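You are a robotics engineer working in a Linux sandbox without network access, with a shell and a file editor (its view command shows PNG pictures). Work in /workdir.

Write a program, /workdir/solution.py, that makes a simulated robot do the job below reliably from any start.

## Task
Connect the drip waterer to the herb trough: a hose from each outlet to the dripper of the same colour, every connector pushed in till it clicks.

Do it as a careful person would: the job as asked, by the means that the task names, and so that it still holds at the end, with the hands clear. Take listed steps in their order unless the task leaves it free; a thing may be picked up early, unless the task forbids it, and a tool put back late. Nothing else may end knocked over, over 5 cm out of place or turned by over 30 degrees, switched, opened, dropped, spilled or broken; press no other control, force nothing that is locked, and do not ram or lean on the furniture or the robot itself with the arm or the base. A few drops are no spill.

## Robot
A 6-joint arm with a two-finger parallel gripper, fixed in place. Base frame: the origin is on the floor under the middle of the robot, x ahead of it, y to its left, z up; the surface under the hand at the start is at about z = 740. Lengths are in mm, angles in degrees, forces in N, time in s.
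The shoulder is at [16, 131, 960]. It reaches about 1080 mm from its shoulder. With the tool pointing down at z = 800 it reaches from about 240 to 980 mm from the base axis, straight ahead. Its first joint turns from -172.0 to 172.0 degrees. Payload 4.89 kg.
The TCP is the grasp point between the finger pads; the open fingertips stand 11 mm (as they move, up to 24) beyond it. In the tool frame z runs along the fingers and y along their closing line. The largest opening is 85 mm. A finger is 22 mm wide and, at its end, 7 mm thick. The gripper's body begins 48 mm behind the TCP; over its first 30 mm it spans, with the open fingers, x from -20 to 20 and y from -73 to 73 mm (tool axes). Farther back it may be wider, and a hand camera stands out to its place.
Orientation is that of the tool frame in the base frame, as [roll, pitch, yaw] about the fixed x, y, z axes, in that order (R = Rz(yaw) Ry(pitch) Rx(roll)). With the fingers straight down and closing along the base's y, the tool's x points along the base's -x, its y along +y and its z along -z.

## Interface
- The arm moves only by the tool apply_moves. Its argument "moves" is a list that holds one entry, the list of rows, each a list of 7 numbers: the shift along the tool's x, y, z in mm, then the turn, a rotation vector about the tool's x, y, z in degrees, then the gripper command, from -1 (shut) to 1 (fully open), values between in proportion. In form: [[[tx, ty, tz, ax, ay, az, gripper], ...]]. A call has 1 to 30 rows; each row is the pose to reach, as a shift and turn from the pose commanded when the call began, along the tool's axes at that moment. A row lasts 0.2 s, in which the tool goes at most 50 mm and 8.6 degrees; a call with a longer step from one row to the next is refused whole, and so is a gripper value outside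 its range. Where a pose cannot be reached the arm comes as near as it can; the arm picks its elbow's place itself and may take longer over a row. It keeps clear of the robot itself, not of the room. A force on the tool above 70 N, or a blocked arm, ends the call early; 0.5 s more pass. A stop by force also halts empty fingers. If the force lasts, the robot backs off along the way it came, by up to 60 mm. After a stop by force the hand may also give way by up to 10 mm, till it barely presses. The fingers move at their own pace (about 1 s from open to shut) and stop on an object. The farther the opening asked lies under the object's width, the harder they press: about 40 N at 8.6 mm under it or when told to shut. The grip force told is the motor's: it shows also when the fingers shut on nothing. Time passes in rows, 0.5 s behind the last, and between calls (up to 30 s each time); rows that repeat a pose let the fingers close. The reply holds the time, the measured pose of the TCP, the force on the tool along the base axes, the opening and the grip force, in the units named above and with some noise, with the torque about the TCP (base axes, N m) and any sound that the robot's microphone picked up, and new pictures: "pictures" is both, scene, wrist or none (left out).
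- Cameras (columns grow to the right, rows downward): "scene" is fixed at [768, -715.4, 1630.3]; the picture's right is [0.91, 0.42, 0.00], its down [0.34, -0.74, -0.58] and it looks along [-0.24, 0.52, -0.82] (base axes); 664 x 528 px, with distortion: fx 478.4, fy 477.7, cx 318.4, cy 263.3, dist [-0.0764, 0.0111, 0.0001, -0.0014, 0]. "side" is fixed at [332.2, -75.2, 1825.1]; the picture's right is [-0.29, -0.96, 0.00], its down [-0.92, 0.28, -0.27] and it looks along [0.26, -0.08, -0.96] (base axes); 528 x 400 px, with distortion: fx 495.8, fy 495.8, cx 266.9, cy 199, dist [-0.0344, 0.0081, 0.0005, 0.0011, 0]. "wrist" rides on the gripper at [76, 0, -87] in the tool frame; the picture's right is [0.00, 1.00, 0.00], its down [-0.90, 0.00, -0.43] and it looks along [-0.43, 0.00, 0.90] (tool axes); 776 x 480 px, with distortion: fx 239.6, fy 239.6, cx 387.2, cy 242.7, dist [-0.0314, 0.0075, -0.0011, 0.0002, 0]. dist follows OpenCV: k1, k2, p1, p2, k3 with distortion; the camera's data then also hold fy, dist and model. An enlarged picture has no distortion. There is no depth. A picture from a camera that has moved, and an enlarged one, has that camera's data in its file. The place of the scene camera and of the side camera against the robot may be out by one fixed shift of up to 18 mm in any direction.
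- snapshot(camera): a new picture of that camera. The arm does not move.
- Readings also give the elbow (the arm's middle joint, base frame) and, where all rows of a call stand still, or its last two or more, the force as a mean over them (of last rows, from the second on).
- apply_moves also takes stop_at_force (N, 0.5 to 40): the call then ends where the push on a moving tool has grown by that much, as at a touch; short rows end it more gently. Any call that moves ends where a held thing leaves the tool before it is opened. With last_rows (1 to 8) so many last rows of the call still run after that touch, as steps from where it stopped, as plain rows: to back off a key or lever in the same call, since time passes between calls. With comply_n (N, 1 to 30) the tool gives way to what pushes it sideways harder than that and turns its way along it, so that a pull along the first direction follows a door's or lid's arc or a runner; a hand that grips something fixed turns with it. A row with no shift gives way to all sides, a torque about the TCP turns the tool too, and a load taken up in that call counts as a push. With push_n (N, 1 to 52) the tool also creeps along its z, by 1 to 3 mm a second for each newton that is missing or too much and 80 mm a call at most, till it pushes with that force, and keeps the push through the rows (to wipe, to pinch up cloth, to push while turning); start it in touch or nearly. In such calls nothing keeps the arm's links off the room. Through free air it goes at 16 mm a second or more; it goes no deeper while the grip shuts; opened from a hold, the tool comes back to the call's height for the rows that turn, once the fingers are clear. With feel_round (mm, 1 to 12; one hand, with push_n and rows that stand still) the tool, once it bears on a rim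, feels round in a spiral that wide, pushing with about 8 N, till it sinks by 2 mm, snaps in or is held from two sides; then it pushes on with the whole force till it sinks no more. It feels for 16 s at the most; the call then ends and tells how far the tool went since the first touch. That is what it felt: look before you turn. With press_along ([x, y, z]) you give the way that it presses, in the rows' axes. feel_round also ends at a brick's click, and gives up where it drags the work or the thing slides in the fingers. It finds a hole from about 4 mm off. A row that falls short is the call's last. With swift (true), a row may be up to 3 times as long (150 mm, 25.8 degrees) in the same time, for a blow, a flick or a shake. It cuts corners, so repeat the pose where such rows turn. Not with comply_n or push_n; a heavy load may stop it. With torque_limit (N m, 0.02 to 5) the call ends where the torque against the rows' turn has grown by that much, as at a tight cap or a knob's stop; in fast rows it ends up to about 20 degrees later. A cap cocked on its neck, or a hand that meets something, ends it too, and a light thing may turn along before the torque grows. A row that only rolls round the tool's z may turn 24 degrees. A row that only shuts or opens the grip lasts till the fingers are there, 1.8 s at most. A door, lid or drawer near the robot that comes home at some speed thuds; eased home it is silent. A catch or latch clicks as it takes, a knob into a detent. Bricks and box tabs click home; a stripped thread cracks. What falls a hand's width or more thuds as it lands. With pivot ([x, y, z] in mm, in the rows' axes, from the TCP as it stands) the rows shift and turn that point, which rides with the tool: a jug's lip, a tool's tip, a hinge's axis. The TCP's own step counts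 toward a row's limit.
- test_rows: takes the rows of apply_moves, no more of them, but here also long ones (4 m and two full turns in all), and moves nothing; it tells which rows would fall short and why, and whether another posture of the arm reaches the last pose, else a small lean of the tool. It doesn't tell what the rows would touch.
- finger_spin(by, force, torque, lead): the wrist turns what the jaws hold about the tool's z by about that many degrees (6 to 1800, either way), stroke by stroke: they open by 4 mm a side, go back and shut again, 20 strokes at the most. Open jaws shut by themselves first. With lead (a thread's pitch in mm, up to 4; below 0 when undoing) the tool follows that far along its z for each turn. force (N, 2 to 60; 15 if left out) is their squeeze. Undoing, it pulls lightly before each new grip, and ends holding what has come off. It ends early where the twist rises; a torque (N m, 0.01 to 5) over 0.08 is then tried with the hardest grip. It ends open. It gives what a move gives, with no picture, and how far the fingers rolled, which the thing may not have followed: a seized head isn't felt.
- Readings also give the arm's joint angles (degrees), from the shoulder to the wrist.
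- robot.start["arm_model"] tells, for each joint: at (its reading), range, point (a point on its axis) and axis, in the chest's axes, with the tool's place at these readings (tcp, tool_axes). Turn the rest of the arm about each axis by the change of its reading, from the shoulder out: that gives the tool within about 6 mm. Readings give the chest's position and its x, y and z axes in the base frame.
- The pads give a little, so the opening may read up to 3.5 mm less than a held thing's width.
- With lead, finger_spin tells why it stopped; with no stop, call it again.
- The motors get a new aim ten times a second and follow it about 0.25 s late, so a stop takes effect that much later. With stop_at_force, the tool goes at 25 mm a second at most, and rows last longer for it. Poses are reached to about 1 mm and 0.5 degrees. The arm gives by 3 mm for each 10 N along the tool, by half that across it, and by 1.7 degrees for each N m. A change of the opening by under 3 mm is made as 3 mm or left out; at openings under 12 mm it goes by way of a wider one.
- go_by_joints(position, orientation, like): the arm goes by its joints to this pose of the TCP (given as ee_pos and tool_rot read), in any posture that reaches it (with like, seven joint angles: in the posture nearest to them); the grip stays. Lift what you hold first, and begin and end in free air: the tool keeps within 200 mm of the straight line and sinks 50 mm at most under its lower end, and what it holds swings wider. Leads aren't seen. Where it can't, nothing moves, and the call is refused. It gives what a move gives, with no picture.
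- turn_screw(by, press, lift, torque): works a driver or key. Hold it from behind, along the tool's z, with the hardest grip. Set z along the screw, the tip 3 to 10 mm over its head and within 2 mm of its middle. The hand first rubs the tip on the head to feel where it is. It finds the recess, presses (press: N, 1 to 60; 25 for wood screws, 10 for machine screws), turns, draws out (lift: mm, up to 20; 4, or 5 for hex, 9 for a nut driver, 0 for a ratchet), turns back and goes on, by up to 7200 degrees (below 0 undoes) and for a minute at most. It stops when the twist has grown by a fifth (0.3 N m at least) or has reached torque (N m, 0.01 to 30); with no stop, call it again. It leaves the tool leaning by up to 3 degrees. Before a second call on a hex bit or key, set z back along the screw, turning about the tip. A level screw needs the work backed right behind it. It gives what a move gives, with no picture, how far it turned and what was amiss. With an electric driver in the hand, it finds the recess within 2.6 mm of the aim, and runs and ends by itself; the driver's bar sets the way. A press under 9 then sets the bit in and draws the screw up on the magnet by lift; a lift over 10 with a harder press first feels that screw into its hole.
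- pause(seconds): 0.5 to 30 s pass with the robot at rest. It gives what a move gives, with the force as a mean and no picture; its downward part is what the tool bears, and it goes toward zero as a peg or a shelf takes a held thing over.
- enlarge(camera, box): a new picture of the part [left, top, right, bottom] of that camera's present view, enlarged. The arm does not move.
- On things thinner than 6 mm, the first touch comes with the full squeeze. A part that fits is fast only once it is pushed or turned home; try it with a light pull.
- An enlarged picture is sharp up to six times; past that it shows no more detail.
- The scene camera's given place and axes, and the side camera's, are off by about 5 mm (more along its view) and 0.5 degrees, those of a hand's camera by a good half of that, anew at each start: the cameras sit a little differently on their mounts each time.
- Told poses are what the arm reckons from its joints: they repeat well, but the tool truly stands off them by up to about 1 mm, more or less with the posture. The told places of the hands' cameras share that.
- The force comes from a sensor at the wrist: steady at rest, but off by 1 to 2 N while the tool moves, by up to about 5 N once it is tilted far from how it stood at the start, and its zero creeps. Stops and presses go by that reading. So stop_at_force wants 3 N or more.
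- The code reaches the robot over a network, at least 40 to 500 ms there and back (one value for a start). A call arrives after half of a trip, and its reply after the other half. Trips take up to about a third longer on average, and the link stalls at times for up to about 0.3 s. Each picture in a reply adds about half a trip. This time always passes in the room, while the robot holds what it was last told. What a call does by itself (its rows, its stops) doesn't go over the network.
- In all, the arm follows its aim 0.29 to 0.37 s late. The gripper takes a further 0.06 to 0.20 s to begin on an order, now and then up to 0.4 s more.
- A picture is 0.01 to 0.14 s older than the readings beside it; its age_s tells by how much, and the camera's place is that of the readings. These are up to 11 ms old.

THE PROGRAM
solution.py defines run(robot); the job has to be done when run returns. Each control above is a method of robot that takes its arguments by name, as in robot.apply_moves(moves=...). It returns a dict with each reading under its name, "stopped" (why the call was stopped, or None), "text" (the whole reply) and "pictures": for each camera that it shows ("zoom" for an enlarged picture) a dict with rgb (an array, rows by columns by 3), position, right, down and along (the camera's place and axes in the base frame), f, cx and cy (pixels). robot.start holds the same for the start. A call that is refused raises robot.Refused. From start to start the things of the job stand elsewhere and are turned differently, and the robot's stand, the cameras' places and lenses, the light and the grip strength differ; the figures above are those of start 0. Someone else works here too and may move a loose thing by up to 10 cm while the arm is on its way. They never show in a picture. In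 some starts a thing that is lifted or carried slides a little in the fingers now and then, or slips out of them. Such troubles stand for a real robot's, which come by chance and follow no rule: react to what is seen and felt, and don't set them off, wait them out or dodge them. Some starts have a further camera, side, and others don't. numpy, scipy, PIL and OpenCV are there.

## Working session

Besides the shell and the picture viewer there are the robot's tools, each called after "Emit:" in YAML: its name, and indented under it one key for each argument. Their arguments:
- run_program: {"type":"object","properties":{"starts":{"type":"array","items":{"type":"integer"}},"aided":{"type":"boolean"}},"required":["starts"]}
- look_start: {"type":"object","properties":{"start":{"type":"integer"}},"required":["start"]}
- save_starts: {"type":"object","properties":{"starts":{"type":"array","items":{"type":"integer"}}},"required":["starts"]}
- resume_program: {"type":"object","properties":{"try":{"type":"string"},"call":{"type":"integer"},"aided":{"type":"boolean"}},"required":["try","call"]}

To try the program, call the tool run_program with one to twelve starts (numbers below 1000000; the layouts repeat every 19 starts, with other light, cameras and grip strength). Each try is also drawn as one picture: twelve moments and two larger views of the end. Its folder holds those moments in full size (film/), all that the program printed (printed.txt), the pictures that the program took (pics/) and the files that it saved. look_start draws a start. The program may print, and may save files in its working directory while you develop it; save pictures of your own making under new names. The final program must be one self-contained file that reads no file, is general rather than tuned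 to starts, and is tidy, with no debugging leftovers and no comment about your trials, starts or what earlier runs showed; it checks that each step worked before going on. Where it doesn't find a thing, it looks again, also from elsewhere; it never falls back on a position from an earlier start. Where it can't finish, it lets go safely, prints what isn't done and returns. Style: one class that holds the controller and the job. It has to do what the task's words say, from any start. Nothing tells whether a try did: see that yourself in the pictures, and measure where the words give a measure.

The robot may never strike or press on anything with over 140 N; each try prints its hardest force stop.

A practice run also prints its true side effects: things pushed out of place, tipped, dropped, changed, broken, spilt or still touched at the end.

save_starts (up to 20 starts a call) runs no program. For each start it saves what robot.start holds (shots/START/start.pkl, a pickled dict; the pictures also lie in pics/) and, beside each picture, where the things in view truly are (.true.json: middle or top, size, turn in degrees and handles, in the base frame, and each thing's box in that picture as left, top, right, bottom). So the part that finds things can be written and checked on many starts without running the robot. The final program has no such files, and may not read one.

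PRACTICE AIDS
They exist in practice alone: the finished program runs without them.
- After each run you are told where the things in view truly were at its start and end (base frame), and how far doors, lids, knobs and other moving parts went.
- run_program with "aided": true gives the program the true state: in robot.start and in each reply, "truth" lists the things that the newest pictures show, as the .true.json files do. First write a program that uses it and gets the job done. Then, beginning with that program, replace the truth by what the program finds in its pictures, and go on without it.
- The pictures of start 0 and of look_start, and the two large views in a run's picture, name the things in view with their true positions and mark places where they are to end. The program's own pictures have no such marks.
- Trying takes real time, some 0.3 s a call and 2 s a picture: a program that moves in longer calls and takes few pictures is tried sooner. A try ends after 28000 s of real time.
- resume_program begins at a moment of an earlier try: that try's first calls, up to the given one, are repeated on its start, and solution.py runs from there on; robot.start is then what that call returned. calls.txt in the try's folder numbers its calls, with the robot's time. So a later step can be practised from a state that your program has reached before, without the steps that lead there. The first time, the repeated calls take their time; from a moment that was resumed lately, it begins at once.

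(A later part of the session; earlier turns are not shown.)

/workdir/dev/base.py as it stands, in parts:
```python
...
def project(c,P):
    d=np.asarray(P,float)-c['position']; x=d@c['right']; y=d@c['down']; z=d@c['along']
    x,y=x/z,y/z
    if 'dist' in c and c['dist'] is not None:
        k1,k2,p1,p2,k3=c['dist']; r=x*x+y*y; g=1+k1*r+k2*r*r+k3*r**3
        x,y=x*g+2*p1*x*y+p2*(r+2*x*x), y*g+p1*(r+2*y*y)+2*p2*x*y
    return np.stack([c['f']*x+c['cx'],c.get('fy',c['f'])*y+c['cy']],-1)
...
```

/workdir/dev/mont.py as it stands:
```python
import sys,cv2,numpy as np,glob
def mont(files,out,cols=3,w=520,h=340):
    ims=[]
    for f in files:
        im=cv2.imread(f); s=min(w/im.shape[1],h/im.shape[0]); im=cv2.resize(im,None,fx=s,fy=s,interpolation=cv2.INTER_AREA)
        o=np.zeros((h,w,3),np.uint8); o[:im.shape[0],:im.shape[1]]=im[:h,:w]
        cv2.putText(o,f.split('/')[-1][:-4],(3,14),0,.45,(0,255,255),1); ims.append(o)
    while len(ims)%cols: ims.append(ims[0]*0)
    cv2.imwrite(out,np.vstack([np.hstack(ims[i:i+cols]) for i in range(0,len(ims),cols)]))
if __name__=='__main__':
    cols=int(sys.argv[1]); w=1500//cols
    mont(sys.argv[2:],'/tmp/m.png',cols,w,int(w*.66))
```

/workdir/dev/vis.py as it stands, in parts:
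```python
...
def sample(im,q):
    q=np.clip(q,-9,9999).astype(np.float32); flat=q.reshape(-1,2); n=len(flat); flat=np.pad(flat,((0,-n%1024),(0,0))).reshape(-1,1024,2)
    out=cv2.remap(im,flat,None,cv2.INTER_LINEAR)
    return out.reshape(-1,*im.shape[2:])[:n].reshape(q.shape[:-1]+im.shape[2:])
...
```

View /tmp/m.png

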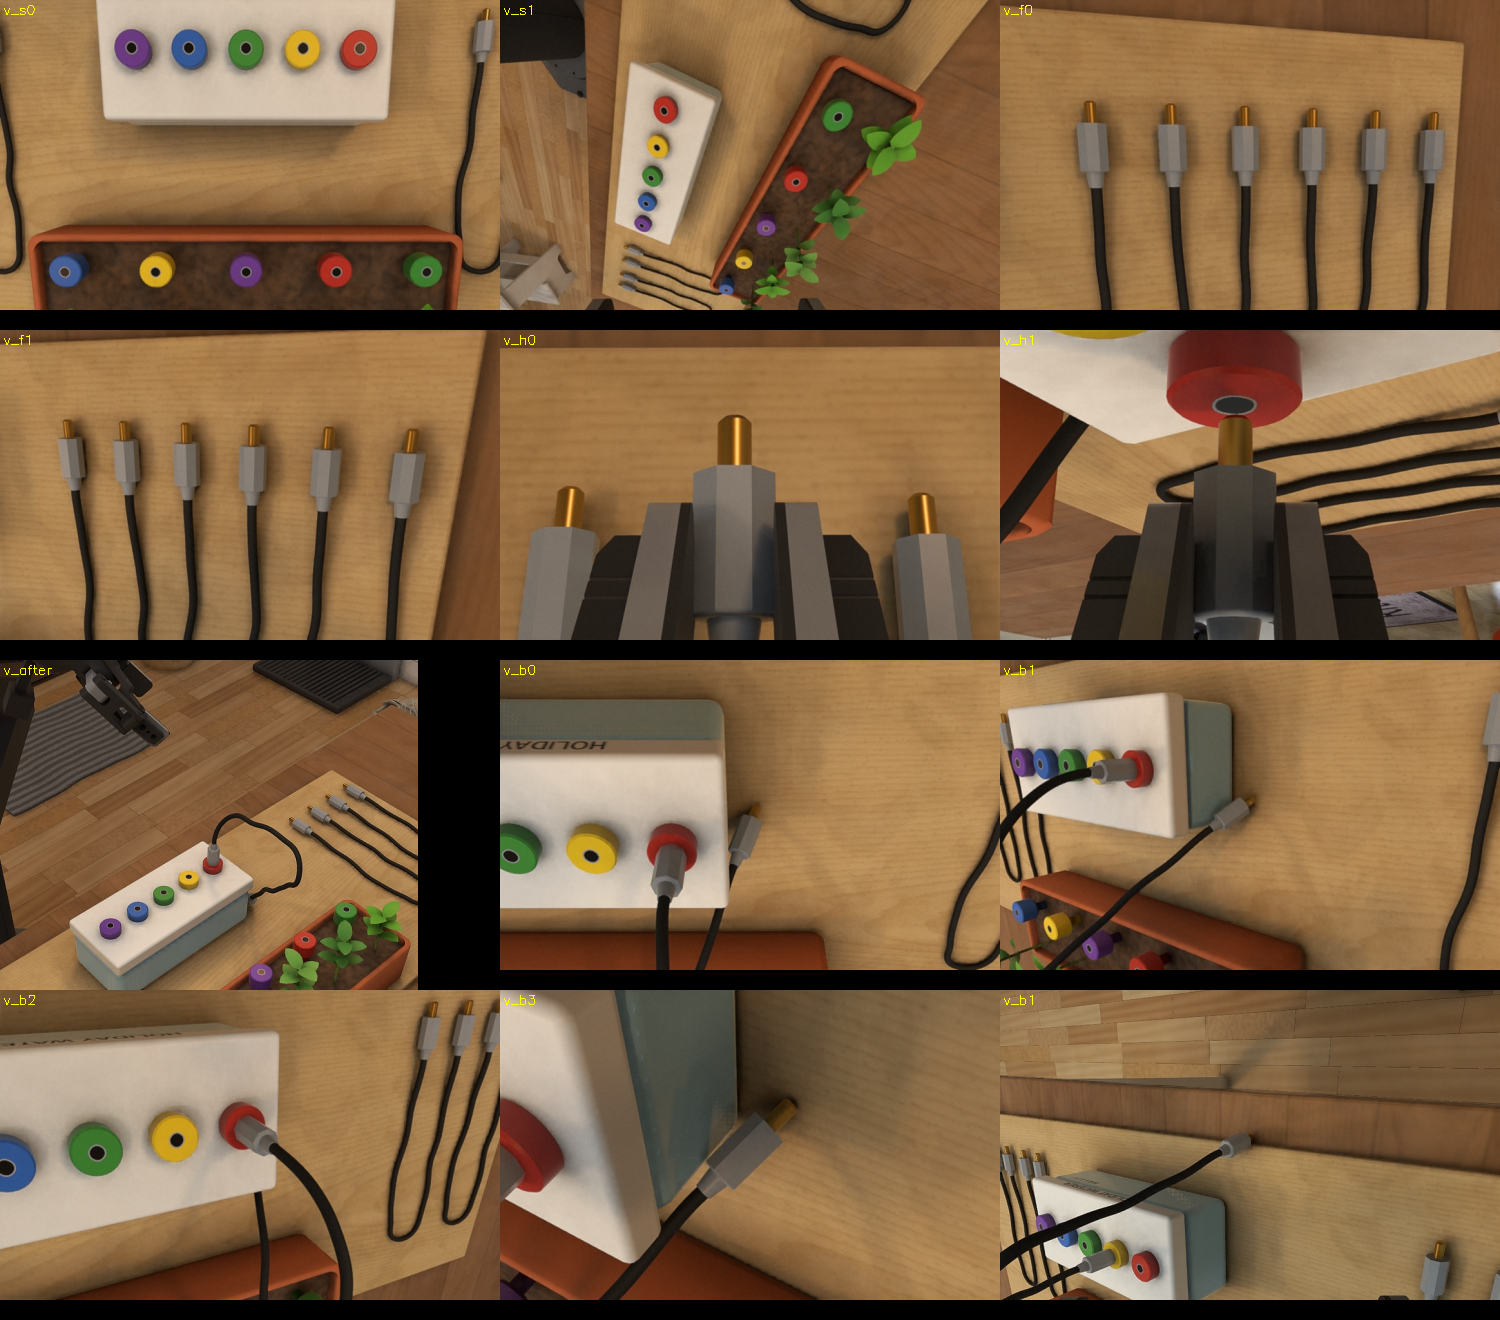

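```bash
cd /workdir; cat > /tmp/a.py <<'E'
exec(open('dev/base.py').read())
for n in ('s0','s1','f0','h0','b0','b3'):
    d=pickle.load(open(f'runs/006_start1/{n}.pkl','rb')); c=d['pictures']['zoom']
    print(n,c['rgb'].shape,{k:v for k,v in c.items() if k not in('rgb','position','right','down','along')})
print(d['text']); print(list(d.keys()))
d=pickle.load(open('shots/3/start.pkl','rb')); print({k:v for k,v in d.items() if k not in ('pictures','text','arm_model')}); print(d['arm_model'])
print({k:v for k,v in d['pictures']['wrist'].items() if k!='rgb'})
E
python /tmp/a.py; tail -30 runs/006_start1/calls.txt | cut -c1-150 | head -8; python dev/mont.py 5 $(for i in $(seq 0 18); do ls shots/$i/pics/*wrist.png; done)
```

```text
s0 (481, 776, 3) {'f': 667.3, 'cx': 388.7, 'cy': 399.4, 'age_s': 0.02}
s1 (481, 776, 3) {'f': 382.2, 'cx': 329.0, 'cy': 397.6, 'age_s': 0.045}
f0 (481, 776, 3) {'f': 783.8, 'cx': 430.7, 'cy': 423.5, 'age_s': 0.046}
h0 (481, 776, 3) {'f': 1207.9, 'cx': 388.9, 'cy': 139.7, 'age_s': 0.032}
b0 (481, 776, 3) {'f': 797.3, 'cx': 390.4, 'cy': 446.4, 'age_s': 0.045}
b3 (481, 776, 3) {'f': 979.0, 'cx': 392.9, 'cy': 454.9, 'age_s': 0.019}
4.09 times; it has an f, cx and cy of its own
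['stopped', 'text', '4.09 times; it has an f, cx and cy of its own', 'truth', 'pictures', '_p', '_R', '_w']
{'stopped': None, 'time': 0.0, 'ee_pos': [265.2, -373.0, 1052.6], 'tool_rot': [180.0, 0.0, 180.0], 'ft_force': [0.0, 0.0, 0.0], 'torque': [0.0, 0.0, 0.0], 'width': 85.1, 'finger_force': 0.1, 'joint angles': [-79.6, -10.8, 0.0, 112.9, 102.2, 90.0, -79.5], 'elbow': [53.1, 79.0, 1377.9], 'chest position': [-0.0, -0.2, 959.8], 'chest axes': [[1.0, 0.0, 0.0], [0.0, 1.0, 0.0], [0.0, 0.0, 1.0]]}
{'at': [-79.57, -10.76, 0.0, 112.93, 102.19, 89.99, -79.53], 'range': [[-170.0, 170.0], [-95.0, 112.0], [0.0, 0.0], [2.0, 164.0], [-66.0, 273.0], [-170.0, 170.0], [-175.0, 175.0]], 'point': [[60.0, 0.0, 0.0], [195.7, 25.0, 0.0], [195.7, 25.0, 0.0], [52.5, 79.3, 417.5], [121.9, -297.6, 334.8], [246.8, -274.6, 334.8], [265.0, -372.9, 234.9]], 'axis': [[0.0, 0.0, 1.0], [0.9835, 0.1811, 0.0], [0.0, 0.0, 0.0], [0.9835, 0.1811, 0.0], [-0.9835, -0.1811, 0.0], [-0.1811, 0.9835, -0.0003], [0.0003, -0.0003, -1.0]], 'slides': [False, False, False, False, False, False, False], 'tcp': [265.0, -373.0, 92.8], 'tool_axes': [[-1.0, 0.0006, -0.0003], [0.0006, 1.0, -0.0003], [0.0003, -0.0003, -1.0]]}
{'position': array([ 188.4, -373.3, 1140.4]), 'right': array([ 0.,  1., -0.]), 'down': array([ 0.9, -0. ,  0.4]), 'along': array([ 0.4, -0. , -0.9]), 'f': 239.6, 'cx': 387.2, 'cy': 242.7, 'fy': 239.6, 'dist': array([-0.,  0., -0.,  0.,  0.]), 'model': 'radial', 'age_s': 0.024}
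11 18.4 s apply_moves
12 18.6 s enlarge
13 21.1 s apply_moves
14 22.8 s apply_moves
15 24.4 s apply_moves
16 26.7 s apply_moves
17 28.0 s apply_moves
18 28.3 s enlarge
```

View /tmp/m.png

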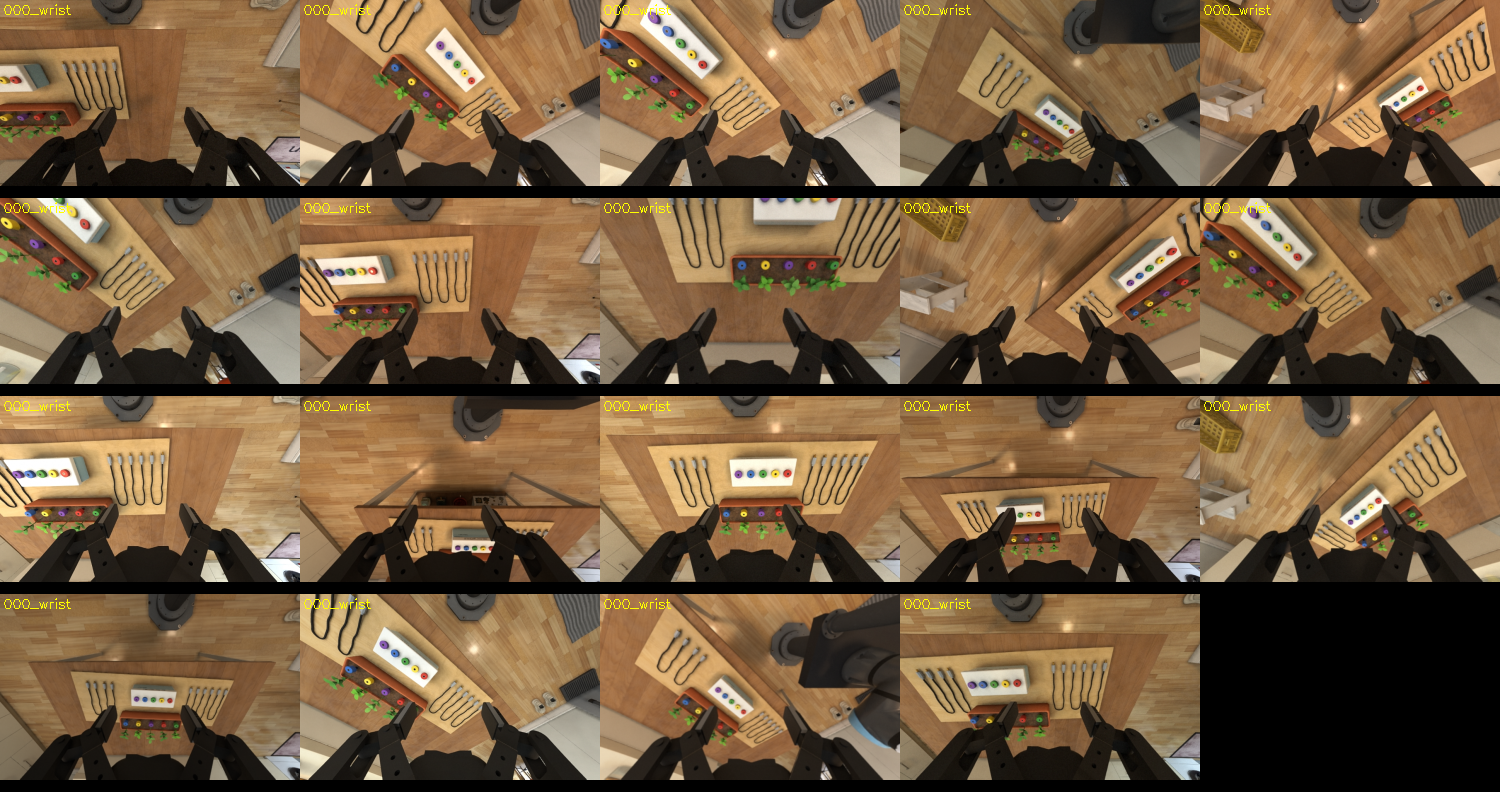

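```bash
cd /workdir; python dev/mont.py 2 runs/006_start{3,10}/v_{h0,h1}.png runs/006_start{3,14}/v_b3.png; cat shots/3/pics/000_wrist.true.json | python -c "
import json,sys
d=json.load(sys.stdin)
for t in (d if isinstance(d,list) else d['things']): print(t)" | cut -c1-330 | awk '!seen[$2$3]++'
```

```text
{'name': 'drip hose', 'centre': [800.0, -109.0, 754.0], 'corners': [[875.0, -161.0, 753.0], [742.0, -27.0, 757.0], [714.0, -56.0, 757.0], [854.0, -179.0, 753.0]], 'top_z': 757.0, 'box': [459, 382, 502, 411]}
{'name': 'hose connector', 'centre': [727.0, -14.0, 757.0], 'size': [14.0, 14.0, 43.0], 'yaw': -133.0, 'tilt': 90, 'foot_top_z': [750.0, 764.0]}
{'name': 'drip waterer', 'centre': [471.0, -329.0, 792.0], 'size': [214.0, 94.0, 84.0], 'yaw': -133.0, 'tilt': 0, 'foot_top_z': [750.0, 834.0], 'box': [348, 244, 472, 356]}
```

View /tmp/m.png

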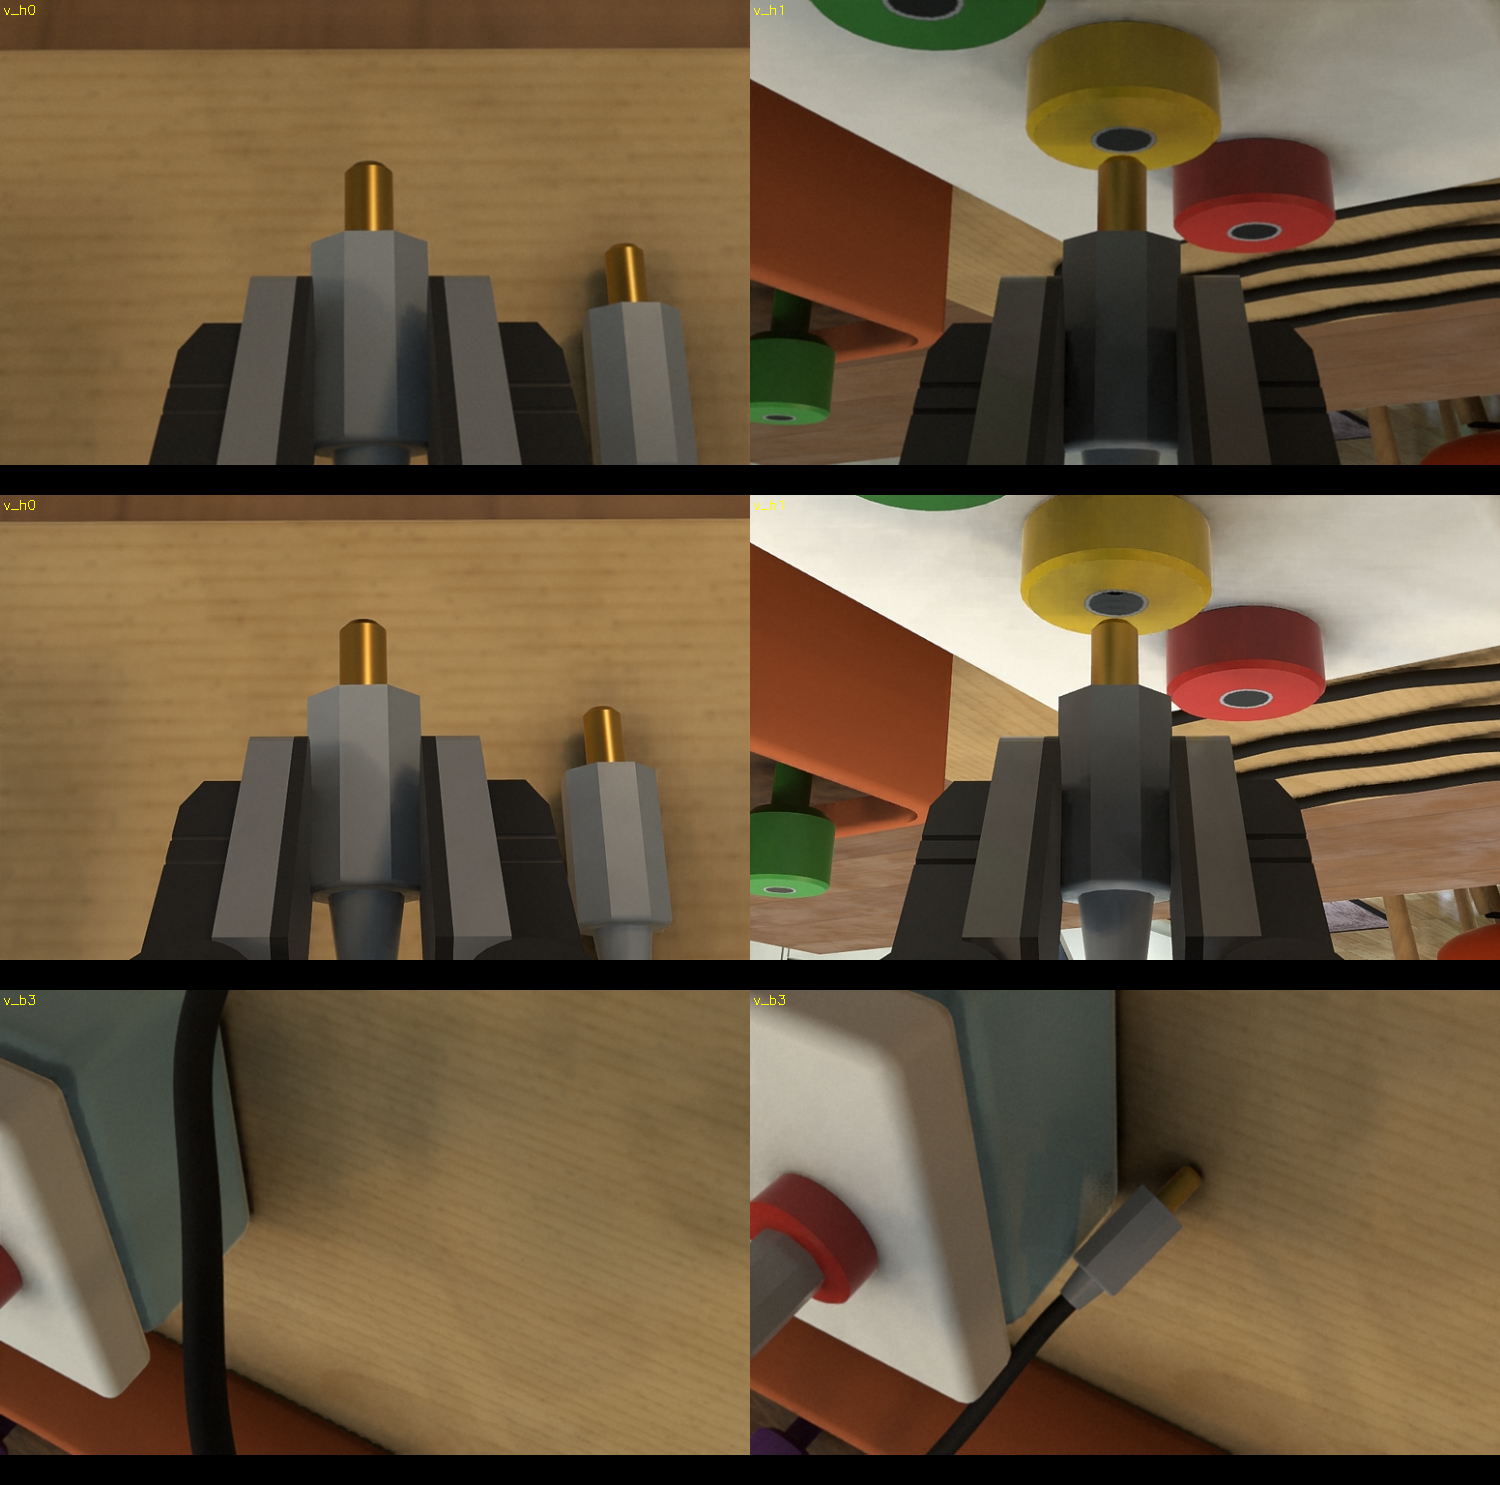

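```bash
cd /workdir; cat > /tmp/a.py <<'E'
exec(open('dev/base.py').read()); exec(open('dev/vis.py').read())
L=pickle.load(open('dev/layouts.pkl','rb'))
def ramp(x,a,b): return np.clip((x-a)/(b-a),0,1)
rows=[]
for s in (1,3,10,14):
    W,u,v=L[s]; c=pickle.load(open(f'runs/006_start{s}/s0.pkl','rb'))['pictures']['zoom']
    P=np.array([W+74*Z+a*u+b*v for a in(-25,25) for b in range(-90,91,10)])
    white=np.median(sample(c['rgb'].astype(np.float32),project(c,P)),0); print(s,white)
    row=[]
    for n in ('s1','b1'):
        c=pickle.load(open(f'runs/006_start{s}/{n}.pkl','rb'))['pictures']['zoom']
        im=cv2.GaussianBlur(c['rgb'].astype(np.float32),(0,0),.7)/white
        hi=im.max(-1); ch=(hi-im.min(-1))/(hi+.03)
        grey=ramp(ch,.36,.2)*ramp(hi,.15,.25)*ramp(hi,.98,.85)
        black=ramp(hi+.25*np.maximum(ch-.25,0),.3,.18)
        brass=ramp(1-im[...,2]/(im[...,0]+.02),.6,.75)*ramp(im[...,1]/(im[...,0]+.01),.5,.62)*ramp(im[...,1]/(im[...,0]+.01),1.,.9)
        row+= [c['rgb'][...,::-1],(np.dstack([black,grey,brass])*255).astype(np.uint8)]
    rows.append(np.hstack(row))
cv2.imwrite('/tmp/m.png',cv2.resize(np.vstack(rows),None,fx=.6,fy=.6,interpolation=cv2.INTER_AREA))
E
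python /tmp/a.py
```

```text
1 [210.3 191.2 170.9]
3 [189.  184.  167.7]
10 [210.5 204.6 189.7]
14 [193.6 184.7 167.7]
```

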